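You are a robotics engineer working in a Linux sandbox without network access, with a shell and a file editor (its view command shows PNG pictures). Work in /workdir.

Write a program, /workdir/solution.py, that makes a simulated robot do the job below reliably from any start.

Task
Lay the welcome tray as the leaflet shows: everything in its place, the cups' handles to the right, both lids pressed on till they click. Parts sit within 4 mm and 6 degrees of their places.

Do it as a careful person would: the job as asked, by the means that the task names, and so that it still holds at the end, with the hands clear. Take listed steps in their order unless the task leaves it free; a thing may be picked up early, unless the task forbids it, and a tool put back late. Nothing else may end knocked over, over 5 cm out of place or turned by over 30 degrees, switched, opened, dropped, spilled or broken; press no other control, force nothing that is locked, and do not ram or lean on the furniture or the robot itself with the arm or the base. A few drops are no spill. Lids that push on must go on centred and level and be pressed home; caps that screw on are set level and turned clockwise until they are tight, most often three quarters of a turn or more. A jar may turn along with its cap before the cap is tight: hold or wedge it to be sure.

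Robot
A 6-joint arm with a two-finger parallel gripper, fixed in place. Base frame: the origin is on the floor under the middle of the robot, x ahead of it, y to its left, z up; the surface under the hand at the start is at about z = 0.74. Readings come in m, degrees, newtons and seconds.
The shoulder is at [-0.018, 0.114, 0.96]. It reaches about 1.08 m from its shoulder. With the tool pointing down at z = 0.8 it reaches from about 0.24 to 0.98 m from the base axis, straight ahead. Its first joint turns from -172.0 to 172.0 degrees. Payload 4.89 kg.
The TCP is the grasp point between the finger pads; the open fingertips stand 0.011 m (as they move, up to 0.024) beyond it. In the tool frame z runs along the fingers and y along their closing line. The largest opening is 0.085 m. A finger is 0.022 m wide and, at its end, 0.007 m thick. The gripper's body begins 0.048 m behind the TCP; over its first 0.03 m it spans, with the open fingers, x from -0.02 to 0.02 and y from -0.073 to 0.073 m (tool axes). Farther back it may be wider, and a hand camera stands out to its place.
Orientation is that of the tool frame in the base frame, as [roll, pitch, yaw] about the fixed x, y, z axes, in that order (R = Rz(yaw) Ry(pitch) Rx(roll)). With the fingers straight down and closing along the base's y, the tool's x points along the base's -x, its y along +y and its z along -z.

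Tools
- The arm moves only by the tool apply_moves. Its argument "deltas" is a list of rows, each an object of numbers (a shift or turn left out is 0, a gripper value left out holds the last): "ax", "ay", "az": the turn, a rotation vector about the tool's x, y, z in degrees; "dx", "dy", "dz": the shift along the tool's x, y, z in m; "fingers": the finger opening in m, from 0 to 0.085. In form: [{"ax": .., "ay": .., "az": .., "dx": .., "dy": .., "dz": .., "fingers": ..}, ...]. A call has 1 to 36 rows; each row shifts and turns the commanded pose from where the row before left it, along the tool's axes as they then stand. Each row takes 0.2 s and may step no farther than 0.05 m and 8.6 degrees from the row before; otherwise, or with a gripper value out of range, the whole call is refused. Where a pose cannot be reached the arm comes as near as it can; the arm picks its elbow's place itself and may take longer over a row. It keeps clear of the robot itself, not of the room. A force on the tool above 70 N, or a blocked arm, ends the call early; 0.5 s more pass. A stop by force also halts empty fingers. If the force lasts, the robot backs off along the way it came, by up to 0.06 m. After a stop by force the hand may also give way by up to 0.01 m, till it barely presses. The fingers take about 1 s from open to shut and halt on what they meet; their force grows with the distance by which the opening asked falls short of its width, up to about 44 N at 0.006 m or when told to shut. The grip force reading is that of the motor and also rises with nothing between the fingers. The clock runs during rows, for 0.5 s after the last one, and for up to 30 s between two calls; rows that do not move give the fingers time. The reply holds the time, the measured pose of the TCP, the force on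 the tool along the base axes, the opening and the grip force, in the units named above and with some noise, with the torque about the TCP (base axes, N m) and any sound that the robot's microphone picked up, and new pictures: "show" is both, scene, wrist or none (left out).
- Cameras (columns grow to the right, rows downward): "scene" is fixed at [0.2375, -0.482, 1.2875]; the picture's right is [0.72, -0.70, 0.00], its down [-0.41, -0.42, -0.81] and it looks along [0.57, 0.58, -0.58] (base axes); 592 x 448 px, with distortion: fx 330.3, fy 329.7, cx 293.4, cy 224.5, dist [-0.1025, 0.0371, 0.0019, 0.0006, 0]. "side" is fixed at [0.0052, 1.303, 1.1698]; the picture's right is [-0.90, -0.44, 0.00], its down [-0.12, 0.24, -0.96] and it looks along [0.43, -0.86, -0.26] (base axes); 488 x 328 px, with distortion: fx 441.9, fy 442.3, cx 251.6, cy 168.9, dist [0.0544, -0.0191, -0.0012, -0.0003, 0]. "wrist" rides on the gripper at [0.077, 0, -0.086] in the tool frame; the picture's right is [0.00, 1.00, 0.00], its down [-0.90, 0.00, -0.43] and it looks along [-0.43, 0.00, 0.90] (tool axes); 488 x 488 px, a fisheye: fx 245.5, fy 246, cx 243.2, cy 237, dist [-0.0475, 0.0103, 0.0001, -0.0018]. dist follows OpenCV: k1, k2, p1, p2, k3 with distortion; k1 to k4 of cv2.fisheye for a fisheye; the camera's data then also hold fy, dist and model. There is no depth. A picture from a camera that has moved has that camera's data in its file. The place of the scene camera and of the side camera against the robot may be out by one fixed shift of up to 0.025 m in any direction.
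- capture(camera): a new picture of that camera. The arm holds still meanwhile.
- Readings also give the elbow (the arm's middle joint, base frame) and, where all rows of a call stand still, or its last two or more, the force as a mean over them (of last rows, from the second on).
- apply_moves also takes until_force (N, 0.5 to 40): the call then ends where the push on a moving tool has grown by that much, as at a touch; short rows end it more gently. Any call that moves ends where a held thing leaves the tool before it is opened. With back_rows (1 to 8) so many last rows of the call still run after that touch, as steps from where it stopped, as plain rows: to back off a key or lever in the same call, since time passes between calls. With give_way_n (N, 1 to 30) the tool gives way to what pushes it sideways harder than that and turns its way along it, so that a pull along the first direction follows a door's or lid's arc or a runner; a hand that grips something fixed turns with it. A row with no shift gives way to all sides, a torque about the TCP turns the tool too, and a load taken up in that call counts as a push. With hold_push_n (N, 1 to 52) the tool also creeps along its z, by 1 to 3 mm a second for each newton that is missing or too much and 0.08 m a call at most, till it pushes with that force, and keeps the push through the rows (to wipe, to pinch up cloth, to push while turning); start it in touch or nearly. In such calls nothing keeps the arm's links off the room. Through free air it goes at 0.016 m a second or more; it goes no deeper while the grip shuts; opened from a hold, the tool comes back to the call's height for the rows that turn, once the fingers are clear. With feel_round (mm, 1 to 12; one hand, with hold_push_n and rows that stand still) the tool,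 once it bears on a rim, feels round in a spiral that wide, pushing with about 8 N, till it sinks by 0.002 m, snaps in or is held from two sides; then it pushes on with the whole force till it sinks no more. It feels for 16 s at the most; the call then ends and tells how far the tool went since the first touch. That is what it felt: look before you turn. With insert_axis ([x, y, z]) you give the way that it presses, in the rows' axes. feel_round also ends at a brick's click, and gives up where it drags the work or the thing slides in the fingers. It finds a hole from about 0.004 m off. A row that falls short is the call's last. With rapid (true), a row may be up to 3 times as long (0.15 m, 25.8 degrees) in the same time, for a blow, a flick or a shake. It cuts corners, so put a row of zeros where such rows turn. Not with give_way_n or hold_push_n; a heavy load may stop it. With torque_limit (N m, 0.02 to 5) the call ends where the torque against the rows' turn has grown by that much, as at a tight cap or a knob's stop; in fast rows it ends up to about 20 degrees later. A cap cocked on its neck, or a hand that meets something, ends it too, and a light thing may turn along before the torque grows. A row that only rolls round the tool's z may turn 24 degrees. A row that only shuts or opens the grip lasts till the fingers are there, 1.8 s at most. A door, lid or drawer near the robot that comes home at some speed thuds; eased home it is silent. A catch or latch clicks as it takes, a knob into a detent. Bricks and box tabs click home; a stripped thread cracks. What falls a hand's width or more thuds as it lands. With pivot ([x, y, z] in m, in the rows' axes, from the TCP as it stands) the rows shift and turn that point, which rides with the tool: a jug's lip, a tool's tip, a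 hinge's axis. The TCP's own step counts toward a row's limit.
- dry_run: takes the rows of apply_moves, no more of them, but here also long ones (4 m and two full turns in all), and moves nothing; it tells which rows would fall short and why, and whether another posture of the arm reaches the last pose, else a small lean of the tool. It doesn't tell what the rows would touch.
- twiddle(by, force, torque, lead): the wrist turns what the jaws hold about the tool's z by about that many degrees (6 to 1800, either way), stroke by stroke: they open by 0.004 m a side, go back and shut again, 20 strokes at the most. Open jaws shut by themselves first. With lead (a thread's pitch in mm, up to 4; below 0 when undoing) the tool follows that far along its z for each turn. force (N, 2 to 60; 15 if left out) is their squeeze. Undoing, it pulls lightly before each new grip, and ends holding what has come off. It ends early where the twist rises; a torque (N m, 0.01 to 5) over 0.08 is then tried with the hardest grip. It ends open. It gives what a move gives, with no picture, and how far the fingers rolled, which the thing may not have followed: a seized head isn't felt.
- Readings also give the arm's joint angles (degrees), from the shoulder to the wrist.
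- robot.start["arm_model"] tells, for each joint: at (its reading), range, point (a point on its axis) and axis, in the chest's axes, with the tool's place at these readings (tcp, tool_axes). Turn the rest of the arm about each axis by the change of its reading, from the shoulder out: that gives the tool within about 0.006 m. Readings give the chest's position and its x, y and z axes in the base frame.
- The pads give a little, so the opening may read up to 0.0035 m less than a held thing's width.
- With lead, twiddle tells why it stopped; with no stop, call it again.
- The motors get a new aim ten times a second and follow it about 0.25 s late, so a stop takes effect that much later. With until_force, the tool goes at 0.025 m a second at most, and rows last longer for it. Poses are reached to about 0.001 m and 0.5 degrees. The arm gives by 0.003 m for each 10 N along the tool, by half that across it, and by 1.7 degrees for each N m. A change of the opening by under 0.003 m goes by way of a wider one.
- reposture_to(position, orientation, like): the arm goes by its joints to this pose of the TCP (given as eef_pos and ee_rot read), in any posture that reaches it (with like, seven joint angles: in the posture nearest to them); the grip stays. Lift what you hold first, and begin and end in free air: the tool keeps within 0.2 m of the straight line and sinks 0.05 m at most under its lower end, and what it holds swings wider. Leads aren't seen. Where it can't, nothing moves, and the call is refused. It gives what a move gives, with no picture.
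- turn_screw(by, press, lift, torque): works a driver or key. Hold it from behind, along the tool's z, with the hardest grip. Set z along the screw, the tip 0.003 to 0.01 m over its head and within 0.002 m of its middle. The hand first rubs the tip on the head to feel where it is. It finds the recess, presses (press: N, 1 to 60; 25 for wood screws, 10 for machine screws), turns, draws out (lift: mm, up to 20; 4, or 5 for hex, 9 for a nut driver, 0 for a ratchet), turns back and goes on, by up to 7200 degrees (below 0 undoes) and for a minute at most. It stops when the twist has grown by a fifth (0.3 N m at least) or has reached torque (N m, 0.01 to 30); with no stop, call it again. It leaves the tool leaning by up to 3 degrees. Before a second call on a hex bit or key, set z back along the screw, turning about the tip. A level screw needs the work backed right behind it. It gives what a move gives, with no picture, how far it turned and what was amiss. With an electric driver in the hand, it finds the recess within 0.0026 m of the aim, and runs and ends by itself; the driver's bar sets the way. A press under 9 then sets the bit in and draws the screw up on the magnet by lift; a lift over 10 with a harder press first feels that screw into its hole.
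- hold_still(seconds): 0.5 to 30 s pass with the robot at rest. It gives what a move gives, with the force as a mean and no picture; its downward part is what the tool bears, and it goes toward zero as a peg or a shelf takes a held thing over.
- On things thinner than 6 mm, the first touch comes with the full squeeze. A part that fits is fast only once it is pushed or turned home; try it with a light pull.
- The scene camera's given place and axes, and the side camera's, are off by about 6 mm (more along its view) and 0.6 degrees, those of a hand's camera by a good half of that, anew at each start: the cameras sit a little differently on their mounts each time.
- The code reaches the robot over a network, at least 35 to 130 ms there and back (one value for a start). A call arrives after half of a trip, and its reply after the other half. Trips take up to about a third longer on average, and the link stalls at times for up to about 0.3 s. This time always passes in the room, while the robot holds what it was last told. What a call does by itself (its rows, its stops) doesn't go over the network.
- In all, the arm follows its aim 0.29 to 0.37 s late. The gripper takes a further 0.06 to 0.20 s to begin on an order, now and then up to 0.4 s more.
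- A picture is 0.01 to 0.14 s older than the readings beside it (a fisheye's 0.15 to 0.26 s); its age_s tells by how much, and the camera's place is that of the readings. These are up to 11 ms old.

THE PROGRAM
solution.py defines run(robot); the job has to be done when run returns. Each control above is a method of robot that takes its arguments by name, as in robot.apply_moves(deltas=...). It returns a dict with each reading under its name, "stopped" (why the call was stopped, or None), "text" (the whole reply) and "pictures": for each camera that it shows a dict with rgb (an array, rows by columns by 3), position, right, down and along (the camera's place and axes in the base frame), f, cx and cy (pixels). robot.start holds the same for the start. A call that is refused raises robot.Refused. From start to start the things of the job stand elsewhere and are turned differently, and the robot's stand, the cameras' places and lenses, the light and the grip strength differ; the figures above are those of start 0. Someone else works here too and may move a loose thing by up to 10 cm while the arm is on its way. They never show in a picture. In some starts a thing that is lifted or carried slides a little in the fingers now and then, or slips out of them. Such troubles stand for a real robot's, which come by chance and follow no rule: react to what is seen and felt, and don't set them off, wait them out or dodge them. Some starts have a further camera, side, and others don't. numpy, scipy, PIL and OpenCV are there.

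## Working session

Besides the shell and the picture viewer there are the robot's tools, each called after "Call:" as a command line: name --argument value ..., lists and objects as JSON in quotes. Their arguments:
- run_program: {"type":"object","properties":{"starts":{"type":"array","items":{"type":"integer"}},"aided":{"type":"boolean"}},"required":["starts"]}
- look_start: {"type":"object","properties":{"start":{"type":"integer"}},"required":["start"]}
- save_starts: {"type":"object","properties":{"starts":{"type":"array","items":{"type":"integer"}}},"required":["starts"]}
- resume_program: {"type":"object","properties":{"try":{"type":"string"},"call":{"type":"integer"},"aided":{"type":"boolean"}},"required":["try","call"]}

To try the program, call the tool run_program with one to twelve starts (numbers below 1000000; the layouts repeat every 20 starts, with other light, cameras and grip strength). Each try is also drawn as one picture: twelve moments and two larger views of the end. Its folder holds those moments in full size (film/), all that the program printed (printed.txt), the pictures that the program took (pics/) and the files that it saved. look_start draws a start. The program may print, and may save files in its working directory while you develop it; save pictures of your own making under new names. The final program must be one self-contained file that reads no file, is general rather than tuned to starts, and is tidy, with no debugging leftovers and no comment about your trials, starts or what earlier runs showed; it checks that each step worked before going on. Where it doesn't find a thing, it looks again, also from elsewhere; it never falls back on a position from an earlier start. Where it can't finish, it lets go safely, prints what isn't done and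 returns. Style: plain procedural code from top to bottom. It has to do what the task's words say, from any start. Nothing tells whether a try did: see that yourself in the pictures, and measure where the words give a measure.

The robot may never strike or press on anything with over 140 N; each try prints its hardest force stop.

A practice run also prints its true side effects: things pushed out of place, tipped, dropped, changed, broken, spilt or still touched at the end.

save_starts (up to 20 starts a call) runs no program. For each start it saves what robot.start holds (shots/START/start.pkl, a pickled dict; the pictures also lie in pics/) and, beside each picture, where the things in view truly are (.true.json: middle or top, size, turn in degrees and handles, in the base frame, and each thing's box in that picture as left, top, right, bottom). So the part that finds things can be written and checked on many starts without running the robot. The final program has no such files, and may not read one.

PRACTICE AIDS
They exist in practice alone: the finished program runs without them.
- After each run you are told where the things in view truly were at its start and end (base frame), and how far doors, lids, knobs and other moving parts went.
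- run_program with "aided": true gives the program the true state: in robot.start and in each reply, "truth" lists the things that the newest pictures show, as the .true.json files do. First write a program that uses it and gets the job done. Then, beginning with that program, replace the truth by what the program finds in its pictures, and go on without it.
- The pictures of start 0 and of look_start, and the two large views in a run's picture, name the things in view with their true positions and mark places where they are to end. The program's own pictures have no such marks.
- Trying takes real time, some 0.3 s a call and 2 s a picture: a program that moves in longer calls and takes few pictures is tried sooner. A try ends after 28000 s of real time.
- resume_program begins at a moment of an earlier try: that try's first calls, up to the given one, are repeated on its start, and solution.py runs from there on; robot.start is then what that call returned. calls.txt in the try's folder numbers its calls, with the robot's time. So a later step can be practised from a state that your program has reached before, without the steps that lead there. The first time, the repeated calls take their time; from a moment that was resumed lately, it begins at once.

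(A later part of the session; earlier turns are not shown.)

```bash
cd /workdir && cat src/c_vision.py src/d_find.py
```

```text
# ---------------------------------------------------------------- pictures

# Colours against the table's: middle and spread of log(red / green), log(blue / green), log(brightness).
COLOURS = {
    "mat": [((-0.035, 0.115, -1.2), (0.04, 0.05, 0.35))],
    "walnut": [((0.15, -0.02, -1.1), (0.06, 0.09, 0.4))],
    "wood": [((0.18, -0.24, -0.5), (0.045, 0.07, 0.3))],
    "brown": [((0.2, -0.15, -1.05), (0.05, 0.065, 0.35)), ((0.125, 0.0, -0.68), (0.045, 0.045, 0.25))],
    "coffee": [((0.2, -0.14, -1.2), (0.07, 0.08, 0.45)), ((0.07, -0.05, -0.8), (0.025, 0.04, 0.35)),
               ((0.33, -0.22, -1.5), (0.05, 0.07, 0.4))],
    "red": [((0.85, 0.0, -0.8), (0.25, 0.08, 0.4))],
    "green": [((-0.5, -0.34, -0.75), (0.17, 0.1, 0.4))],
    "yellow": [((0.15, -1.1, -0.45), (0.06, 0.25, 0.4))],
    "white": [((-0.015, 0.06, -0.2), (0.025, 0.04, 0.25)), ((-0.04, 0.16, 0.1), (0.04, 0.05, 0.25))],
    "blue": [((-0.25, 0.44, -0.3), (0.1, 0.12, 0.3)), ((-0.55, 0.66, -0.5), (0.15, 0.12, 0.3)),
             ((-0.2, 0.34, -0.9), (0.09, 0.1, 0.4))],
    "teal": [((-0.35, 0.07, -0.65), (0.14, 0.06, 0.35)), ((-0.75, 0.1, -1.3), (0.2, 0.06, 0.5))],
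    "glaze": [((-0.08, 0.08, -0.6), (0.04, 0.04, 0.4))],
    "steel": [((-0.045, 0.09, -0.3), (0.025, 0.04, 0.35))]}


def project(view, points):
    """Pixels of base frame points in the hand's fisheye picture."""
    seen = (points - view["eye"]) @ view["axes"].T
    off = np.hypot(seen[..., 0], seen[..., 1]) + 1e-12
    angle = np.arctan2(off, seen[..., 2])
    k, squared = view["dist"], np.minimum(angle, 1.3) ** 2
    scale = angle * (1 + squared * (k[0] + squared * (k[1] + squared * (k[2] + squared * k[3])))) / off
    return seen[..., :2] * scale[..., None] * view["focal"] + view["centre"]


def pixel_slopes(view, points):
    """Pixels of the points, and their change per m along x, y and z."""
    pixels = project(view, points[:, None] + np.vstack([np.zeros(3), 1e-5 * np.eye(3)]))
    return pixels[:, 0], (pixels[:, 1:] - pixels[:, :1]) / 1e-5


def sample(image, pixels, smooth=cv2.INTER_LINEAR):
    """Values of an image at a two-dimensional array of pixels."""
    return cv2.remap(image, pixels.astype(np.float32), None, smooth)


def mount_view(view, mount):
    """Place the view's camera, given the error of its mount (a pose in the camera's own axes)."""
    camera = view["given"] @ mount
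    view["eye"], view["axes"] = camera[:3, 3], camera[:3, :3].T


def make_view(picture, tool, opening, mount):
    """The hand camera's picture with its place, and a mask of the pixels that the hand leaves free."""
    view = dict(given=tool @ CAMERA, rgb=picture["rgb"], dist=picture["dist"], maps={},
                focal=np.array([picture["f"], picture["fy"]]), centre=np.array([picture["cx"], picture["cy"]]))
    mount_view(view, mount)
    height, width = view["rgb"].shape[:2]
    free = np.zeros((height, width), np.uint8)
    cv2.circle(free, (width // 2, height // 2), int(0.47 * min(height, width)), 1, -1)
    for _, pose, half in hand_solids(opening):
        corners = np.stack(np.meshgrid(*[np.linspace(-h, h, 3) for h in half]), -1).reshape(-1, 3)
        outline = cv2.convexHull(np.round(project(view, apply(tool @ pose, corners))).astype(np.int32))
        cv2.fillConvexPoly(free, outline, 0)
    free[int(0.8 * height):] = 0
    view["free"] = cv2.erode(free, np.ones((3, 3))).astype(np.float32)
    return view


def table_colour(views):
    """The commonest bright colour where the table is."""
    spots = np.stack(np.meshgrid(np.arange(0.45, 0.9, 0.01), np.arange(-0.7, 0.7, 0.01), [TABLE]), -1)[:, :, 0]
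    colours = []
    for view in views:
        pixels = project(view, spots)
        colours.append(sample(view["rgb"], pixels)[sample(view["free"], pixels) > 0.99])
    colours = np.vstack(colours).astype(float)
    colours = colours[colours[:, 1] > np.median(colours[:, 1])]
    warmth = np.log(colours[:, 1] / (colours[:, 2] + 1))
    return np.median(colours[warmth > np.percentile(warmth, 30)], axis=0)


def grain_of(tones):
    """Direction (as a doubled angle) and clearness of the edge at each pixel."""
    level = cv2.GaussianBlur(tones[..., 0], (0, 0), 2.0) + 0.15
    dx, dy = (cv2.Sobel(tones, cv2.CV_32F, *order, scale=1 / 8) / level[..., None] for order in ((1, 0), (0, 1)))
    tensor = np.dstack([(dx * dx - dy * dy).sum(2), 2 * (dx * dy).sum(2), (dx * dx + dy * dy).sum(2)])
    tensor = cv2.GaussianBlur(tensor, (0, 0), 0.7)
    return tensor[..., :2] / (tensor[..., 2:] + 0.025 ** 2)


def doubled(normals):
    return np.c_[normals[:, 0] ** 2 - normals[:, 1] ** 2, 2 * normals[:, 0] * normals[:, 1]]


def develop(view, table):
    """Add the pictures that the searches work on: colour against the table's, and edges."""
    rgb = view["rgb"] / table.astype(np.float32)
    red, green, blue = cv2.split(cv2.GaussianBlur(rgb, (0, 0), 0.6))
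    light = (red + green + blue) / 3
    view["tint"] = np.log(np.dstack([(red + 0.03) / (green + 0.03), (blue + 0.03) / (green + 0.03), light + 0.03]))
    view["tones"] = np.dstack([light, 1.5 * (red - green), 1.5 * (green - blue)])
    view["hue"] = 2 * (red * 1.08 - blue * 0.8)
    view["grain"] = grain_of(view["tones"])
    view["busy"] = np.minimum(1, 4 * cv2.GaussianBlur(np.linalg.norm(view["grain"], axis=2), (0, 0), 6))
    return view


def colour_map(view, colour):
    """How well each pixel fits the colour, from 0 to 1."""
    if colour not in view["maps"]:
        best = 0
        for middle, spread in COLOURS[colour]:
            best = np.maximum(best, 1 / (1 + (((view["tint"] - np.float32(middle)) / np.float32(spread)) ** 2).sum(2) ** 2 / 25))
        view["maps"][colour] = best
    return view["maps"][colour]


# ---------------------------------------------------------------- fitting a shape to its edges

def outline(thing, eye):
    """The thing's edges that face the eye, in the base frame."""
    local_eye = apply(inverse(thing["pose"]), eye)
    edges = [thing["shape"]["edges"]]
    for a, b, *radii in thing["shape"]["rods"]:
        axis, flare = unit(b - a), (radii[-1] - radii[0]) / np.linalg.norm(b - a)
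        along = (local_eye - a) @ axis
        towards = local_eye - a - along * axis
        inside = (radii[0] + flare * along) / np.linalg.norm(towards)
        for side in (-1, 1) if abs(inside) < 0.9 else ():
            out = inside * unit(towards) + side * np.sqrt(1 - inside ** 2) * np.cross(axis, unit(towards))
            edges.append(line(a + radii[0] * out, b + radii[-1] * out))
    edges = np.vstack(edges)
    edges = moved_edges(thing["pose"], edges[((local_eye - edges[:, :3]) * edges[:, 8:]).sum(1) >= 0])
    return edges[~hidden(solids_of([thing], "hides"), edges[:, :3], eye)]


def in_sight(view, points, others):
    if not len(points):
        return np.zeros(0, bool)
    return (sample(view["free"], project(view, points)[None])[0] > 0.99) & ~hidden(others, points, view["eye"], 0.002)


def blockers(thing, things, view):
    """The solids of other things that may stand between the thing and the eye."""
    others = [other for other in things if other is not thing and not other["lost"]]
    ray = view["eye"] - thing["pose"][:3, 3]
    places = np.reshape([other["pose"][:3, 3] for other in others], (-1, 3)) - thing["pose"][:3, 3]
    gaps = np.linalg.norm(places - np.clip(places @ ray / (ray @ ray), 0, 1)[:, None] * ray, axis=1)
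    return solids_of([other for other, gap in zip(others, gaps) if gap < thing["shape"]["size"] + other["shape"]["size"]])


def edges_in_view(thing, view, others, most=1000):
    """Points, marks, pixels, pixel slopes and picture normals of the edges that show."""
    edges = outline(thing, view["eye"])
    edges = edges[in_sight(view, edges[:, :3], others)]
    edges = edges[::len(edges) // most + 1]
    pixels, slopes = pixel_slopes(view, edges[:, :3])
    along = unit(np.einsum("ni,nij->nj", edges[:, 3:6], slopes))
    return edges, pixels, slopes, np.c_[along[:, 1], -along[:, 0]]


def edge_misses(thing, view, others, reach):
    """For each edge point: its place, its pixels across the edge per m, the miss in pixels, a weight."""
    edges, pixels, slopes, normals = edges_in_view(thing, view, others)
    if not len(edges):
        return np.zeros((0, 3)), np.zeros((0, 3)), np.zeros(0), np.zeros(0)
    steps = np.arange(-reach - 2, reach + 2.01, 0.25)
    strip = pixels[:, None] + steps[:, None] * normals[:, None]
    along = np.c_[-normals[:, 1], normals[:, 0]][:, None]
    tones, hue = (sum(sample(view[key], strip + k * along, cv2.INTER_CUBIC) for k in (-1, 0, 1)) / 3 for key in ("tones", "hue"))
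    rise = np.where(edges[:, 7:8] > 0, np.abs(hue[:, 4:] - hue[:, :-4]), np.linalg.norm(tones[:, 4:] - tones[:, :-4], axis=2))
    steps = steps[2:-2]
    strength = rise / (tones[..., 0].mean(1, keepdims=True) + 0.15)
    is_peak = np.zeros(rise.shape, bool)
    is_peak[:, 2:-2] = (rise[:, 2:-2] >= rise[:, 1:-3]) & (rise[:, 2:-2] > rise[:, 3:-1])
    merit = is_peak * sample(view["free"], strip)[:, 2:-2] * strength / (strength + 0.08) * np.exp(-0.5 * (steps / reach) ** 2)
    rows, best = np.arange(len(edges)), np.clip(merit.argmax(1), 2, len(steps) - 3)
    before, peak, after = (rise[rows, best + k] for k in (-2, 0, 2))
    miss = steps[best] + np.clip(0.25 * (after - before) / np.maximum(2 * peak - before - after, 1e-6), -0.4, 0.4)
    clear = (merit.max(1) > 0) * strength[rows, best] ** 2 / (strength[rows, best] ** 2 + 0.04 ** 2)
    return edges[:, :3], np.einsum("nij,nj->ni", slopes, normals), miss, clear * edges[:, 6]


def twist_rows(points, slopes, pivot):
    """How the misses change with a twist of the points in the pivot's frame."""
    return np.c_[slopes @ pivot[:3, :3], np.cross(points - pivot[:3, 3], slopes) @ pivot[:3, :3]]


def robust_step(rows, misses, weights, spread, so_far, tolerance):
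    """The least squares step that heeds misses within the tolerance and the expected spread."""
    step = np.zeros(rows.shape[1])
    for _ in range(6):
        heed = weights / (1 + ((misses - rows @ step) / tolerance) ** 2)
        step = np.linalg.solve((rows.T * heed) @ rows + np.diag(spread ** -2.0), (rows.T * heed) @ misses - so_far / spread ** 2)
    return step


def spread_of(x=0.0, y=0.0, z=0.0, about_x=0.0, about_y=0.0, about_z=0.0):
    return np.maximum(np.r_[x, y, z, np.radians([about_x, about_y, about_z])], 1e-7)


def fit(thing, views, things, spread, pivot=None, reaches=(4, 3, 2, 1.5)):
    """Move the thing onto its edges in the views, within the spread about the pivot."""
    pivot = shift(*thing["pose"][:3, 3]) if pivot is None else pivot
    start, twist = thing["pose"], np.zeros(6)
    others = [blockers(thing, things, view) for view in views]
    for reach in reaches:
        found = [edge_misses(thing, view, near, reach) for view, near in zip(views, others)]
        points, slopes, misses, weights = (np.concatenate(column) for column in zip(*found))
        twist += robust_step(twist_rows(points, slopes, pivot), misses, weights, spread, twist, reach / 3)
        thing["pose"] = pivot @ from_twist(twist) @ inverse(pivot) @ start


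def upright(thing):
    return tilt_of(thing["pose"]) < 8


def fit_on_table(thing, views, things):
    fit(thing, views, things, spread_of(0.02, 0.02, about_z=10 if thing["shape"]["period"] else 0))


def fit_mount(things, views, mount, reaches):
    """Find the error of the camera's mount together with the things' places on the table."""
    spread = np.r_[spread_of(0.01, 0.01, 0.01, 1, 1, 1), np.tile(spread_of(0.02, 0.02, about_z=5), len(things))]
    for reach in reaches:
        pivots, found = [shift(*thing["pose"][:3, 3]) for thing in things], []
        for view in views:
            for index, (thing, pivot) in enumerate(zip(things, pivots), 1):
                points, slopes, misses, weights = edge_misses(thing, view, blockers(thing, things, view), reach)
                rows = np.zeros((len(points), len(spread)))
                rows[:, :6] = -twist_rows(points, slopes, view["given"] @ mount)
                rows[:, 6 * index:6 * index + 6] = twist_rows(points, slopes, pivot)
                found.append((rows, misses, weights))
        rows, misses, weights = (np.concatenate(column) for column in zip(*found))
        so_far = np.r_[to_twist(mount), np.zeros(6 * len(things))]
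        steps = robust_step(rows, misses, weights, spread, so_far, reach / 3).reshape(-1, 6)
        mount = mount @ from_twist(steps[0])
        for thing, pivot, step in zip(things, pivots, steps[1:]):
            thing["pose"] = pivot @ from_twist(step) @ inverse(pivot) @ thing["pose"]
        for view in views:
            mount_view(view, mount)
    return mount


# ---------------------------------------------------------------- finding things

CERTAIN, LIKELY, PRESENT, TRAY_SEEN, ABSENT = 0.66, 0.53, 0.45, 0.4, 0.3


def middle_of(thing):
    return apply(thing["pose"], thing["shape"]["mark"][1])


def centre_of(thing):
    return apply(thing["pose"], thing["shape"]["hull"].mean(0))


def best_views(views, point, count):
    """The views that show the point largest."""
    shown = [view for view in views if in_sight(view, point[None], [])[0]]
    return sorted(shown, key=lambda view: np.linalg.norm(view["eye"] - point))[:count]


def skin_in_view(thing, eye):
    """The thing's points that face the eye, by colour; the colours of its top count only from well above."""
    from_above = unit(apply(inverse(thing["pose"]), eye))[2] > 0.4
    skin = {colour: apply(thing["pose"], points) for colour, points in thing["shape"]["skin"].items()
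            if from_above or colour not in ("blue", "glaze")}
    return {colour: points[~hidden(solids_of([thing], "hides"), points, eye)] for colour, points in skin.items()}


def likeness(thing, views, things, shifts=np.zeros((1, 3)), most=500):
    """How well the views show the thing's edges and colours, from 0 to 1, for each shift of it."""
    edge_sum, edge_count, skin_sum, skin_count = 0.0, 3.0, {}, {}
    for view in views:
        others = blockers(thing, things, view)
        edges, pixels, slopes, normals = edges_in_view(thing, view, others, most)
        if len(edges):
            grain = sample(view["grain"], pixels + np.tensordot(shifts, slopes, (1, 1))).reshape(len(shifts), -1)
            edge_sum += grain @ (doubled(normals) * edges[:, 6:7]).ravel()
            edge_count += edges[:, 6].sum()
        for colour, points in skin_in_view(thing, view["eye"]).items():
            points = points[in_sight(view, points, others)]
            if len(points):
                pixels, slopes = pixel_slopes(view, points[::2 * len(points) // most + 1])
                fits = sample(colour_map(view, colour), pixels + np.tensordot(shifts, slopes, (1, 1)))
                skin_sum[colour] = skin_sum.get(colour, 0) + fits.sum(1)
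                skin_count[colour] = skin_count.get(colour, 0.5) + len(pixels)
    skins = [skin_sum[colour] / skin_count[colour] for colour in skin_sum] or [np.zeros(len(shifts))]
    return np.sqrt(np.maximum(edge_sum / edge_count + 0.05, 0) / 1.05 * np.prod(skins, axis=0) ** (1 / len(skins)))


def likely_spots(colour, height, size, views, middle, span):
    """Where, at that height, the colour and edges come together; the best first."""
    steps = np.arange(-span, span, 0.004)
    spots = np.stack(np.meshgrid(middle[0] + steps, middle[1] + steps, [height]), -1)[:, :, 0]
    total, weight = 0.0, 0.5
    for view in views:
        pixels = project(view, spots)
        seen = sample(view["free"], pixels) * (0.4 / np.linalg.norm(spots - view["eye"], axis=2)) ** 4
        total, weight = total + seen * sample(colour_map(view, colour) * view["busy"], pixels), weight + seen
    likely = cv2.GaussianBlur(total / weight, (0, 0), size / 0.004)
    peaks = (likely == cv2.dilate(likely, np.ones((5, 5)))) & (likely > 0.04)
    return spots[peaks][np.argsort(-likely[peaks])]


def sweep(kind, spot, views, things):
    """The upright thing, turned and shifted to where it best explains the views round the spot."""
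    shape = SHAPES[kind]
    mark = shape["mark"][1] * [1, 1, 0]
    size = np.linalg.norm((shape["hull"] - mark)[:, :2], axis=1).max()
    step, span = np.clip(size / 30, 0.002, 0.005), np.clip(2 * shape["mark"][2], 0.02, 0.07)
    shifts = np.stack(np.meshgrid(*[np.arange(-span, span + step / 2, step)] * 2, [0]), -1).reshape(-1, 3)
    best = -1, None
    for yaw in np.arange(0, max(shape["period"], 1), np.clip(np.degrees(0.006 / size), 4, 12)):
        thing = new_thing(kind, shift(*spot[:2], TABLE) @ turn(Z, yaw) @ shift(*-mark))
        scores = likeness(thing, views, things, shifts, most=70)
        if scores.max() > best[0]:
            best = scores.max(), shift(*shifts[scores.argmax()]) @ thing["pose"]
    return new_thing(kind, best[1])


def overlaps(thing, things):
    """Whether the thing takes up room that another one has."""
    return np.mean(distance_to(solids_of(things), apply(thing["pose"], thing["shape"]["hull"])) < -0.002) > 0.04


def search(kind, views, things, middle, span):
    """The upright thing of that kind that the views show best round the middle, besides the known things."""
    colour, mark, size = SHAPES[kind]["mark"]
    spots = likely_spots(colour, TABLE + mark[2], size, views, middle, span)
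    best = dict(likeness=0.0)
    for spot in spots[distance_to(solids_of(things), spots) > 0.002][:8 if SHAPES[kind]["period"] else 60]:
        near = best_views(views, spot, 3)
        if near and best["likeness"] < CERTAIN:
            thing = sweep(kind, spot, near, things)
            fit_on_table(thing, near, things)
            thing["likeness"] = likeness(thing, near, things)[0]
            if thing["likeness"] > best["likeness"] and not overlaps(thing, things):
                best = thing
    return best


# ---------------------------------------------------------------- finding a thing that has fallen

CELL, LAYER, LAYERS, SPAN = 0.003, 0.004, 8, 0.13
LOOK_ALIKES = dict(cup=[turn(Z, angle) for angle in range(20, 360, 20)],
                   divider=[shift(z=0.027) @ turn(X, 90) @ shift(z=-0.027)],
                   spoon=[shift(z=0.0045) @ turn(Y, angle) @ shift(z=-0.0045) for angle in range(45, 360, 45)])


def fuse(views, colours, things, middle, count):
    """Level edges and colours as all the views see them in cells over the table, the known things left out."""
    steps = (np.arange(2 * count) - count + 0.5) * CELL / 2
    layers, solids = [], solids_of(things)
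    for height in TABLE + LAYER * np.arange(32):
        cells = np.stack(np.meshgrid(middle[0] + steps, middle[1] + steps, [height]), -1)[:, :, 0]
        total, weight = 0.0, 0.5
        for view in views:
            pixels = project(view, cells)
            seen = sample(view["free"], pixels)[..., None]
            maps = [grain_of(sample(view["tones"], pixels))] + [sample(colour_map(view, c), pixels) for c in colours]
            total, weight = total + seen * np.dstack(maps), weight + seen
        layer = cv2.resize(total / weight, (count, count), interpolation=cv2.INTER_AREA)
        level = [solid for solid in solids if abs(solid[1][2, 3] - height) < np.abs(solid[1][2, :3]) @ solid[2] + LAYER]
        taken = distance_to(level, cells[::2, ::2].reshape(-1, 3)) < 0.0015
        layers.append(layer * ~taken.reshape(count, count, 1))
    return np.ascontiguousarray(np.moveaxis(layers, 3, 0))


def match(thing, volume, rim):
    """How well the thing, as seen from above, fits the cells at each shift: up, along y and along x."""
    eye, count = shift(*thing["pose"][:2, 3], TABLE + 0.5)[:3, 3], volume.shape[2] - 2 * rim

    def add_up(channel, points, weights):
        total = np.zeros((LAYERS, count, count), np.float32)
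        cells = np.round(np.maximum((points - [0, 0, TABLE]) / [CELL, CELL, LAYER] + [rim, rim, 0], 0)).astype(int)
        for (x, y, z), weight in zip(cells, weights.astype(np.float32)):
            total += weight * volume[channel, z:z + LAYERS, y:y + count, x:x + count]
        return total

    edges = outline(thing, eye)
    edges = edges[::len(edges) // 50 + 1]
    weights = -doubled(edges[:, 3:5]) * edges[:, 6:7]
    weights /= np.linalg.norm(weights, axis=1).sum()
    score = np.maximum(add_up(0, edges[:, :3], weights[:, 0]) + add_up(1, edges[:, :3], weights[:, 1]), 0)
    skin = {colour: points[::len(points) // 16 + 1] for colour, points in skin_in_view(thing, eye).items() if len(points)}
    for colour, points in skin.items():
        channel = 2 + list(thing["shape"]["skin"]).index(colour)
        score *= add_up(channel, points, np.ones(len(points)) / len(points)) ** (1 / len(skin))
    return score


def on_table(thing, pose):
    """The pose moved up or down till the thing touches the table."""
    return shift(z=TABLE - apply(pose, thing["shape"]["hull"])[:, 2].min()) @ pose


def guesses(thing, views, things, middle):
    """For each way of coming to rest, the poses round the middle that match the views best."""
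    shape, poses = thing["shape"], []
    jogs = np.stack(np.meshgrid(*[[-0.002, 0, 0.002]] * 3), -1).reshape(-1, 3)
    size = np.linalg.norm(shape["hull"] - shape["hull"].mean(0), axis=1).max()
    rim, half = int(size / CELL) + 2, int(SPAN / CELL)
    volume = fuse(views, shape["skin"], things, middle, 2 * (half + rim) + 1)
    for rest in [np.eye(4)] + shape["falls"]:
        peaks = []
        for yaw in np.arange(0, max(shape["period"], 1) if rest[2, 2] > 0.99 else 360, min(12, np.degrees(0.006 / size))):
            pose = on_table(thing, turn(Z, yaw) @ rest @ shift(*-shape["hull"].mean(0)))
            scores = match(dict(thing, pose=pose), volume, rim)
            z, y, x = np.unravel_index(scores.argmax(), scores.shape)
            pose = shift(*middle + CELL * np.array([x - half, y - half]), LAYER * z) @ pose
            scores = likeness(dict(thing, pose=pose), views, things, jogs, most=70)
            peaks.append((scores.max(), shift(*jogs[scores.argmax()]) @ pose))
        poses += [pose for _, pose in sorted(peaks, key=lambda peak: -peak[0])[:3]]
    return poses


def share_in_sight(view, thing, things):
    """The share of the thing's near side that the view should show."""
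    points = apply(thing["pose"], thing["shape"]["hull"])
    points = points[~hidden(solids_of([thing]), points, view["eye"])]
    return in_sight(view, points, blockers(thing, things, view)).sum() / max(1, len(points))


def settled(thing, pose, views, things, tilt=10):
    """The thing fitted from the pose; it counts for less if it floats, sinks in, hardly shows or is another one."""
    thing = dict(thing, pose=pose)
    fit(thing, views, things, spread_of(0.01, 0.01, 0.01, tilt, tilt, 10), shift(*centre_of(thing)), (6, 4, 3, 2, 1.5))
    gap = distance_to(solids_of(things) + [TABLE_TOP], apply(thing["pose"], thing["shape"]["hull"])).min()
    shown = sum(share_in_sight(view, thing, things) for view in views)
    alike = solids_of([other for other in things if other["kind"] == thing["kind"]])
    if distance_to(alike, centre_of(thing)[None])[0] < 0.001:
        shown = 0
    doubt = np.interp(abs(gap), [0.001, 0.003, 0.023], [0, 0.02, 0.3])
    thing["likeness"] = likeness(thing, views, things)[0] * min(1, np.sqrt(shown / 2.2)) - doubt
    return thing


def most_like(candidates):
    return max(candidates, key=lambda thing: thing["likeness"])


def bowl_opens_up(spoon, views, things):
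    """What a hollow bowl mirrors seems to float over it; what its back mirrors seems to lie under it."""
    patch = np.vstack([ring(0, 0.04, 0.0045, radius, 0.001, stretch=1.4)[:, :3] for radius in np.arange(1, 12) / 1000])
    patch, agreement = apply(spoon["pose"], patch), {}
    views = [view for view in views if in_sight(view, patch, solids_of(things)).mean() > 0.7]
    for height in np.r_[-12:-1, 2:13] / 1000 if len(views) > 1 else []:
        shades = np.array([sample(view["tones"], project(view, patch[None] + height * Z))[0, :, 0] for view in views])
        agreement[height] = np.linalg.norm(unit(shades - shades.mean(1, keepdims=True)).sum(0))
    return max(agreement, key=agreement.get, default=1) > 0


def seam_is_at_foot(canister, views, things):
    """A lying canister's ends look much alike, but a seam runs round it near its top."""
    seams = [dict(canister["shape"], edges=ring(0, 0, z, 0.024, facing=1), rods=[]) for z in (0.046, 0.014)]
    at_top, at_foot = (likeness(dict(canister, shape=seam), views, things)[0] for seam in seams)
    return at_foot > at_top + 0.1


def search_fallen(thing, views, things, middle):
    """The thing in whatever pose the views show it best round the middle."""
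    if not views:
        return dict(thing, likeness=0.0)
    things = [other for other in things if np.linalg.norm(other["pose"][:2, 3] - middle) < 0.4]
    poses = [thing["pose"], thing["home"]] + guesses(thing, views, things, middle)
    best = most_like(settled(thing, pose, views, things) for pose in poses)
    for _ in range(2):
        pivot = shift(*centre_of(best))
        jogs = [turn(axis, sign * 10) for axis in (X, Y) for sign in (-1, 1)] + [shift(z=-0.006), shift(z=0.006)]
        poses = [pivot @ jog @ inverse(pivot) @ best["pose"] for jog in jogs]
        poses += [best["pose"] @ look_alike for look_alike in LOOK_ALIKES.get(thing["kind"], [])]
        best = most_like([best] + [settled(thing, pose, views, things) for pose in poses])
    if thing["kind"] == "spoon" and abs(best["pose"][2, 2]) > 0.4:
        if abs(best["pose"][2, 1]) < 0.07:
            best = squared_up(best, np.sign(best["pose"][2, 2]) * Z, views, things)
        if bowl_opens_up(best, views, things) != (best["pose"][2, 2] > 0):
            best["pose"] = best["pose"] @ shift(z=0.009) @ turn(Y, 180)
    if "canister" in thing["kind"] and abs(best["pose"][2, 2]) < 0.5 and seam_is_at_foot(best, views, things):
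        best["pose"] = best["pose"] @ shift(z=0.06) @ turn(Y, 180)
    best["pose"] = nearest_twin(best, thing["home"])
    return squared_up(best, Z, views, things) if tilt_of(best["pose"]) < 20 else best


def squared_up(thing, up, views, things):
    """The thing with its z turned that way, and set on the table if close to it, unless the views gainsay that."""
    pivot, now = shift(*centre_of(thing)), thing["pose"][:3, 2]
    pose = pivot @ turn(unit(np.cross(now, up)), angle_between(now, up)) @ inverse(pivot) @ thing["pose"]
    square = most_like(settled(thing, start, views, things, tilt=0) for start in (pose, on_table(thing, pose)))
    resting = on_table(square, square["pose"])
    if abs((resting - square["pose"])[2, 3]) < 0.002:
        square["pose"] = resting
    return square if square["likeness"] > thing["likeness"] - 0.04 else thing
```

```bash
cd /workdir && cat src/e_arm.py src/f_survey.py src/h_run.py
```

```text
# ---------------------------------------------------------------- the arm

SHOULDER = np.array([0.06, 0.0, 0.96])
WIDE = 0.085
TIME_LIMIT = 3600
ROW_KEYS = ("dx", "dy", "dz", "ax", "ay", "az")


class Setback(Exception):
    """A step did not go as it should."""


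def check_time(job):
    if job["reading"]["clock"] > TIME_LIMIT:
        raise TimeoutError("it takes too long")


def raised(pose, height):
    return shift(z=height) @ pose


def wrist_of(position, axis):
    """The wrist's centre, and the sideways and inward directions of the arm there."""
    centre = position - 0.242 * axis
    out = centre - SHOULDER
    swing = np.arctan2(out[1], out[0]) - np.arcsin(min(1.0, 0.1333 / np.hypot(out[0], out[1])))
    side = np.array([-np.sin(swing), np.cos(swing), 0.0])
    return centre, side, unit(np.cross(side, axis))


def roll_of(pose):
    """The angle of the last joint."""
    inward = wrist_of(pose[:3, 3], pose[:3, 2])[2]
    return np.degrees(np.arctan2(-inward @ pose[:3, 1], inward @ pose[:3, 0]))


def reachable(pose, slack=0.0):
    centre, side, inward = wrist_of(pose[:3, 3], pose[:3, 2])
    stretch = np.linalg.norm(centre + 0.0997 * inward - 0.1333 * side - SHOULDER)
    return (0.16 - slack < stretch < 0.797 + slack and np.hypot(*(centre - SHOULDER)[:2]) > 0.21 - slack
            and abs(roll_of(pose)) < 160 + 1000 * slack and abs(side @ pose[:3, 2]) < 0.8 + 10 * slack)


def pose_between(a, b, share):
    """A pose on the straight way from a to b, on which the last joint keeps within its range."""
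    position, axis = a[:3, 3] + share * (b - a)[:3, 3], unit(a[:3, 2] + share * (b - a)[:3, 2])
    inward = wrist_of(position, axis)[2]
    pose = shift(*position)
    pose[:3, :3] = np.c_[inward, np.cross(axis, inward), axis]
    return pose @ turn(Z, (1 - share) * roll_of(a) + share * roll_of(b))


def poses_along(stops, pace):
    """Poses through the stops, at most the pace apart and turned by at most 8 degrees from one to the next."""
    poses = [stops[0]]
    for a, b in zip(stops, stops[1:]):
        count, excess = 0, 2.0
        while excess > 1:
            count = max(count + 1, int(count * excess))
            leg = [a] + [pose_between(a, b, (k + 1) / count) for k in range(count)]
            steps = np.array([to_twist(inverse(p) @ q) for p, q in zip(leg, leg[1:])])
            excess = max(np.linalg.norm(steps[:, :3], axis=1).max() / pace, np.linalg.norm(steps[:, 3:], axis=1).max() / 0.14)
        poses += leg[1:]
    return poses


def take_reading(job, reply):
    job["reading"] = reply
    job["tool"] = shift(*reply["eef_pos"])
    job["tool"][:3, :3] = Rotation.from_euler("xyz", reply["ee_rot"], degrees=True).as_matrix()
    miss = to_twist(inverse(job["aim"]) @ job["tool"])
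    if reply["stopped"] or np.linalg.norm(miss[:3]) > 0.0025 or np.linalg.norm(miss[3:]) > 0.02:
        job["aim"] = job["tool"]
    sounds = " ".join(line for line in reply["text"].splitlines() if line.startswith("heard"))
    job["heard"] = job["heard"] or "snap" in sounds or "click" in sounds
    if job["held"]:
        job["held"]["pose"] = job["tool"] @ job["in hand"]
        if reply["opening"] < job["grip"] - 0.003 or "left the tool" in (reply["stopped"] or ""):
            job["held"]["lost"], job["held"] = True, None
            raise Setback("it slipped out of the fingers")


def send(job, rows, **options):
    """Run the rows; True if they ran to their end."""
    for first in range(0, len(rows), 36):
        take_reading(job, job["robot"].apply_moves(deltas=rows[first:first + 36], **options))
        if job["reading"]["stopped"]:
            return False
    return True


def move(job, stops, pace=0.04, **options):
    """Take the tool through the stops; True if nothing stopped it.

    Rows count from the commanded pose, the aim. The arm lands a little off it, differently at each place,
    so the aim is only drawn part of the way to the reading, and only after long moves.
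    """
    poses = poses_along([job["aim"]] + stops, pace)
    steps = [to_twist(inverse(a) @ b) for a, b in zip(poses, poses[1:])]
    rows = [dict(zip(ROW_KEYS, np.r_[step[:3], np.degrees(step[3:])].tolist())) for step in steps]
    job["aim"] = stops[-1]
    arrived = send(job, rows, **options)
    if np.linalg.norm((poses[-1] - poses[0])[:3, 3]) > 0.01:
        job["aim"] = job["aim"] @ from_twist(0.25 * to_twist(inverse(job["aim"]) @ job["tool"]))
    return arrived


def set_fingers(job, *openings):
    send(job, [row for opening in openings for row in ({"fingers": float(np.clip(opening, 0, WIDE))}, {"dz": 0.0})])


def look(job):
    """A picture from the hand at rest."""
    send(job, [{"dz": 0.0}] * 2, show="wrist")
    view = make_view(job["reading"]["pictures"]["wrist"], job["tool"], job["reading"]["opening"], job["mount"])
    return view if job["table"] is None else develop(view, job["table"])


# ---------------------------------------------------------------- keeping clear

def all_but(job, things):
    return [thing for thing in job["things"] if not any(thing is other for other in things)]


def obstacles(job, but=()):
    """The solids of the table, of the wall behind the leaflet and of the things."""
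    things = all_but(job, but)
    walls = [box(thing["pose"][0, 3] + 0.68, 0, 0, 2, 0.5, 2) for thing in things if thing["kind"] == "leaflet"]
    return solids_of(things) + walls + [TABLE_TOP]


def clearance(poses, balls, solids):
    """The smallest gap between the solids and the wrist or the balls, which ride with the tool, at the poses."""
    centres, radii = [], []
    for pose in poses:
        centre, side, inward = wrist_of(pose[:3, 3], pose[:3, 2])
        centres += [apply(pose, balls[:, :3]), centre + 0.0997 * inward - np.outer([0, 0.07, 0.14], side)]
        radii += [balls[:, 3], np.full(3, 0.075)]
    centres, radii = np.vstack(centres), np.concatenate(radii)
    low, high = (centres - radii[:, None]).min(0), (centres + radii[:, None]).max(0)
    near = [solid for solid in solids
            if np.linalg.norm(solid[1][:3, 3] - np.clip(solid[1][:3, 3], low, high)) < np.linalg.norm(solid[2]) + 0.03]
    return (distance_to(near, centres) - radii).min()


def loose_things(job):
    return [thing for thing in job["things"] if thing["shape"]["holds"] and not thing["base"] and thing is not job["held"]]


def haunts(job):
    """Drums that cover wherever the loose things may have been moved to unseen."""
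    drums = []
    for thing in loose_things(job):
        top = min(apply(thing["pose"], thing["shape"]["hull"])[:, 2].max(), TABLE + 0.09)
        drums.append((True, shift(*thing["pose"][:2, 3], TABLE), np.array([0.15, 0.15, top - TABLE])))
    return drums


def travel(job, goal):
    """Go up, across and down to the goal by the lowest way that keeps clear of everything."""
    start, held = job["aim"], job["held"]
    balls = hand_balls(job["reading"]["opening"])
    if held:
        hull = apply(job["in hand"], held["shape"]["hull"])
        balls = np.vstack([balls, np.c_[hull, np.zeros(len(hull))]])
    solids = obstacles(job, [held]) + haunts(job)
    lowest = max(min(start[2, 3], goal[2, 3]), 0 if held else TABLE + 0.12)
    ways = [(rise + 0.5 * inward, rise, inward) for rise in np.arange(0, 0.32, 0.01) for inward in (0, 0.1, 0.2, 0.3)]
    for _, rise, inward in sorted(ways):
        ends = [raised(pose, max(0, lowest + rise - pose[2, 3])) for pose in (start, goal)]
        detour = [shift(-inward) @ pose_between(*ends, 0.5)] if inward else []
        across = poses_along(ends[:1] + detour + ends[1:], 0.02)
        if all(reachable(pose, 0.008) for pose in across) and clearance(across, balls, solids) > 0.015:
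            pace, guard = 0.025 if held else 0.04, dict(until_force=8) if held or goal[2, 3] < TABLE + 0.1 else {}
            for stops, options in ((ends[:1], {}), (detour + ends[1:], {}), ([goal], guard)):
                if np.abs(stops[-1] - job["aim"]).max() > 0.004 and not move(job, stops, pace, **options):
                    raise Setback("the arm was stopped on its way")
            if np.linalg.norm((job["tool"] - goal)[:3, 3]) > 0.006:
                raise Setback("the arm fell short")
            return
    raise Setback("there is no clear way")


def look_at(job, spot, height, yaw=0.0):
    """A picture of the spot on the table from that height, as steeply as the arm's reach and the room allow."""
    for lean in range(0, 50, 8):
        for facing in (yaw, heading(np.array(spot[:2]) - SHOULDER[:2])):
            eye = shift(*spot[:2], TABLE + height) @ turn(Z, facing) @ shift(-height * np.tan(np.radians(5 + lean)))
            pose = eye @ DOWN @ turn(Y, -lean) @ shift(*-CAMERA[:3, 3])
            if reachable(pose) and clearance([pose], hand_balls(WIDE), obstacles(job)) > 0.02:
                travel(job, pose)
                return [look(job)]
    return []


# ---------------------------------------------------------------- taking stock

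STOCK = (["red pack", "green pack", "yellow pack", "cup", "cup", "coffee canister", "sugar canister"] + 4 * ["milk"]
         + ["rack", "lid", "lid", "divider stand", "spoon stand"])


def find_tray(job):
    """Look along the table till the tray shows; gives the pictures taken."""
    views = []
    for row in ([(0.5, 0.4), (0.5, 0.0), (0.5, -0.4)], [(0.55, -0.75), (0.55, -0.2), (0.55, 0.2), (0.55, 0.75)]):
        for spot in row if job["tool"][1, 3] > 0 else row[::-1]:
            views += look_at(job, spot, 0.39)
        job["table"] = table_colour(views)
        views = [develop(view, job["table"]) for view in views]
        tray = search("tray", views, [], (0.6, 0.0), 0.8)
        if tray["likeness"] > PRESENT:
            job["things"].append(tray)
            job["tray"] = tray
            return views
    raise Setback("the tray was not found")


def take_stock(job):
    """Find the tray, the camera's true mount and all the things."""
    views = find_tray(job)
    middle, things = job["tray"]["pose"][:2, 3].copy(), job["things"]
    for offset, height, yaw in (((0, 0.1), 0.3, -90), ((-0.04, 0), 0.22, 0), ((0, -0.1), 0.3, 90), ((0.05, 0), 0.39, 0)):
        views += look_at(job, middle + offset, height, yaw)
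    job["mount"] = fit_mount(things, views, job["mount"], (7, 5, 3, 2, 1.5))
    leaflet = search("leaflet", views, things, middle + (0.33, 0), 0.25)
    if leaflet["likeness"] > 0.4:
        things.append(leaflet)
    missing = list(STOCK)
    for tour in ([(-0.08, -0.4), (0.18, -0.4), (0.18, 0.42), (-0.08, 0.42)],
                 [(-0.15, 0.55), (0.05, 0.3), (0.3, 0.5), (-0.15, 0), (0.3, -0.5), (0.05, -0.3), (-0.15, -0.55)]):
        for offset in tour if missing else []:
            views += look_at(job, middle + offset, 0.33 if leaflet["likeness"] > 0.4 else 0.39)
        for kind in list(missing):
            thing = search(kind, views, things, middle, 0.7)
            if thing["likeness"] > LIKELY:
                things.append(thing)
                missing.remove(kind)
    job["mount"] = fit_mount(things, views, job["mount"], (3, 2, 1.5))
    places = [thing["pose"][:2, 3] for thing in things if thing["kind"] != "leaflet"]
    job["area"] = np.min(places, axis=0), np.max(places, axis=0)
    for stand in list(things):
        things += [new_thing(stand["kind"].split()[0], stand["pose"] @ slot) for slot in stand["shape"].get("slots", [])]
    for kind in missing:
        kinds = 2 * kind.split()[:1] if "stand" in kind else [kind]
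        things += [new_thing(kind, shift(*middle), lost=True) for kind in kinds]


def table_spots(job, spacing, margin):
    """A grid over the area that the things stood on, widened by the margin."""
    spans = [np.linspace(low - margin, high + margin, int((high - low + 2 * margin) / spacing) + 2)
             for low, high in zip(*job["area"])]
    return np.stack(np.meshgrid(*spans), -1).reshape(-1, 2)


# ---------------------------------------------------------------- the job

# The leaflet's steps: the part, the thing that it goes on, its place there, and how deep it sinks in.
STEPS = ([("rack", "tray", shift(*RACK_WELL, FLOOR), 0.009)]
         + [("divider", "rack", shift(x, 0, 0.004), 0.032) for x in (-0.025, 0.025)]
         + [(colour + " pack", "rack", shift(x, 0, 0.004), 0.054)
            for colour, x in (("red", -0.05), ("green", 0), ("yellow", 0.05))]
         + [(kind + " canister", "tray", shift(*well, FLOOR), 0.009)
            for kind, well in zip(("coffee", "sugar"), CANISTER_WELLS)]
         + [("lid", kind + " canister", shift(z=0.052), 0.008) for kind in ("coffee", "sugar")]
         + [("milk", "tray", shift(*well, FLOOR), 0.009) for well in MILK_WELLS]
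         + [("cup", "tray", shift(*well, FLOOR), 0.009) for well in CUP_WELLS]
         + [("spoon", "tray", shift(*rest, 0.0215), 0.005) for rest in SPOON_RESTS])
FAINT = ("divider", "cup")  # These stand out little from the tray.
MOST_TRIES = 14


def goal_of(step):
    return step["base"]["pose"] @ step["place"]


def in_place(step):
    """Whether the step's part is well within the tolerance of its place; a lid that has clicked need only be there."""
    off = to_twist(inverse(goal_of(step)) @ nearest_twin(step["thing"], goal_of(step)))
    turned = off[3:] if step["thing"]["shape"]["period"] else off[3:5]
    slack = 2.5 if step["kind"] == "lid" else 1
    return np.linalg.norm(off[:3]) < 0.0032 * slack and np.degrees(np.linalg.norm(turned)) < 3.5 * slack


def inspect(job, step):
    """Look closely at the part that has been put in, from all sides if in doubt; the step is done if it sits right."""
    thing = step["thing"]
    for _ in range(2):
        view = close_look(job, step["base"]["pose"] @ step["tool"], step["width"])
        if follow_tray(job, view):
            break
    sure = locate(job, thing, view) > (PRESENT if thing["kind"] in FAINT else CERTAIN) and in_place(step)
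    if not sure:
        find_again(job, thing)
    step["done"] = not thing["lost"] and in_place(step)
    thing["base"] = None
    if step["done"]:
        thing["pose"] = nearest_twin(thing, goal_of(step))
        put_on(thing, step["base"])
    if sure:
        review(job, view)


def choose_part(job, step, steps):
    """The step's own part, else the free one of its kind that is nearest to the robot."""
    free = [thing for thing in loose_things(job)
            if thing["kind"] == step["kind"] and not any(thing is other["thing"] for other in steps)]
    return step["thing"] or min(free, key=lambda thing: (thing["lost"], np.linalg.norm(centre_of(thing) - SHOULDER)))


def crowding(job, thing, pose, within):
    """The other loose things that are that near to the thing at the pose; the nearest first."""
    hull = apply(pose, thing["shape"]["hull"])
    gaps = [(distance_to(solids_of([other]), hull).min(), other) for other in loose_things(job)
            if other is not thing and not other["lost"]]
    return [other for gap, other in sorted(gaps, key=lambda pair: pair[0]) if gap < within]


def try_step(job, step, steps):
    """Bring the part to its place, or first make that possible; False if there is no way."""
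    thing = step["thing"] = choose_part(job, step, steps)
    if thing["lost"] and thing["searches"] < 2:
        find_again(job, thing)
    if thing["lost"]:
        return False
    if any(set_aside(job, other) for other in crowding(job, thing, goal_of(step), 0.015)):
        return True
    goals = [(0, goal_of(step) @ twin) for twin in thing["shape"]["twins"]]
    ready = upright(thing) or thing["kind"] == "divider"
    holds = [one for one in thing["shape"]["holds"] if ready and not one["probe"]]
    plan = plan_grasp(job, thing, holds, lambda grasp: goals)
    if not plan:
        loose = crowding(job, thing, goal_of(step), 0.05) + [thing] + crowding(job, thing, thing["pose"], 0.08)
        if any(set_aside(job, one) for one in loose):
            return True
        thing["lost"] = True
        return False
    pick(job, thing, plan)
    seat = place(job, plan["goal"], step["depth"], step["base"])
    step["tool"], step["width"] = inverse(step["base"]["pose"]) @ seat, plan["width"]
    inspect(job, step)
    return True


def withdraw(job):
    """Set down whatever is still held, right where the hand is, and take the hand up clear of everything."""
    try:
        if job["held"]:
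            job["held"]["lost"] = True
            move(job, [raised(job["tool"], TABLE - job["tool"][2, 3])], 0.005, until_force=4)
    except Setback as setback:
        print(f"While setting it down: {setback}")
    let_go(job)
    move(job, [raised(job["tool"], max(0.0, TABLE + 0.2 - job["tool"][2, 3]))])


def recover(job):
    """After a setback: put down what is held, get clear, and look round."""
    thing = job["held"]
    try:
        if thing:
            plan = plan_rest(job, thing, [dict(cost=0, grasp=inverse(job["in hand"]), width=job["grip"], probe=False)])
            place(job, plan["goal"] if plan else thing["home"], 0.016)
            thing["lost"] = True
        else:
            let_go(job)
        for view in look_at(job, job["tool"][:2, 3], 0.27):
            review(job, view)
    except Setback:
        withdraw(job)


def check_tray(job, steps):
    """Look over the tray, and closely at each part that does not seem to be in its place any more."""
    doubtful = []
    for view in look_at(job, job["tray"]["pose"][:2, 3], 0.27):
        follow_tray(job, view)
        for step in [step for step in steps if step["done"]]:
            share, score = share_in_sight(view, step["thing"], job["things"]), locate(job, step["thing"], view)
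            right = score > (PRESENT if step["kind"] in FAINT else 0.6) and in_place(step)
            if share > 0.6 and not right or share > 0.3 and score < ABSENT:
                doubtful.append(step)
            carry_along(job, job["tray"])
    for step in doubtful:
        inspect(job, step)


def open_steps(job, steps):
    """The steps that are not done, have tries left, and build on a thing that is in place."""
    return [step for step in steps if not step["done"] and step["tries"] < MOST_TRIES
            and (step["base"] is job["tray"] or step["base"]["base"])]


def work_through(job, steps):
    """Try the first open step till none is left; where one takes many tries, check the tray in between."""
    for step in steps:
        step["tries"], step["base"] = 0, next(thing for thing in job["things"] if thing["kind"] == step["on"])
    while open_steps(job, steps):
        check_time(job)
        step = open_steps(job, steps)[0]
        step["tries"] += 1
        try:
            if step["tries"] % 3 == 0:
                check_tray(job, steps)
            elif not try_step(job, step, steps):
                step["tries"] = MOST_TRIES
        except Setback as setback:
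            print(f"{step['kind']}: {setback}")
            recover(job)


def run(robot):
    job = dict(robot=robot, things=[], held=None, grip=0.0, aim=np.eye(4), mount=np.eye(4), table=None, heard=False)
    steps = [dict(kind=kind, on=on, place=pose, depth=depth, thing=None, done=False) for kind, on, pose, depth in STEPS]
    take_reading(job, robot.start)
    try:
        take_stock(job)
        for _ in range(3):
            work_through(job, steps)
            check_tray(job, steps)
            if all(step["done"] for step in steps):
                break
    except (Setback, TimeoutError, robot.Refused) as trouble:
        print(f"Giving up: {trouble}")
    withdraw(job)
    left = [step["kind"] for step in steps if not step["done"]]
    print("Not done: " + ", ".join(left) if left else "The tray is laid.")
```

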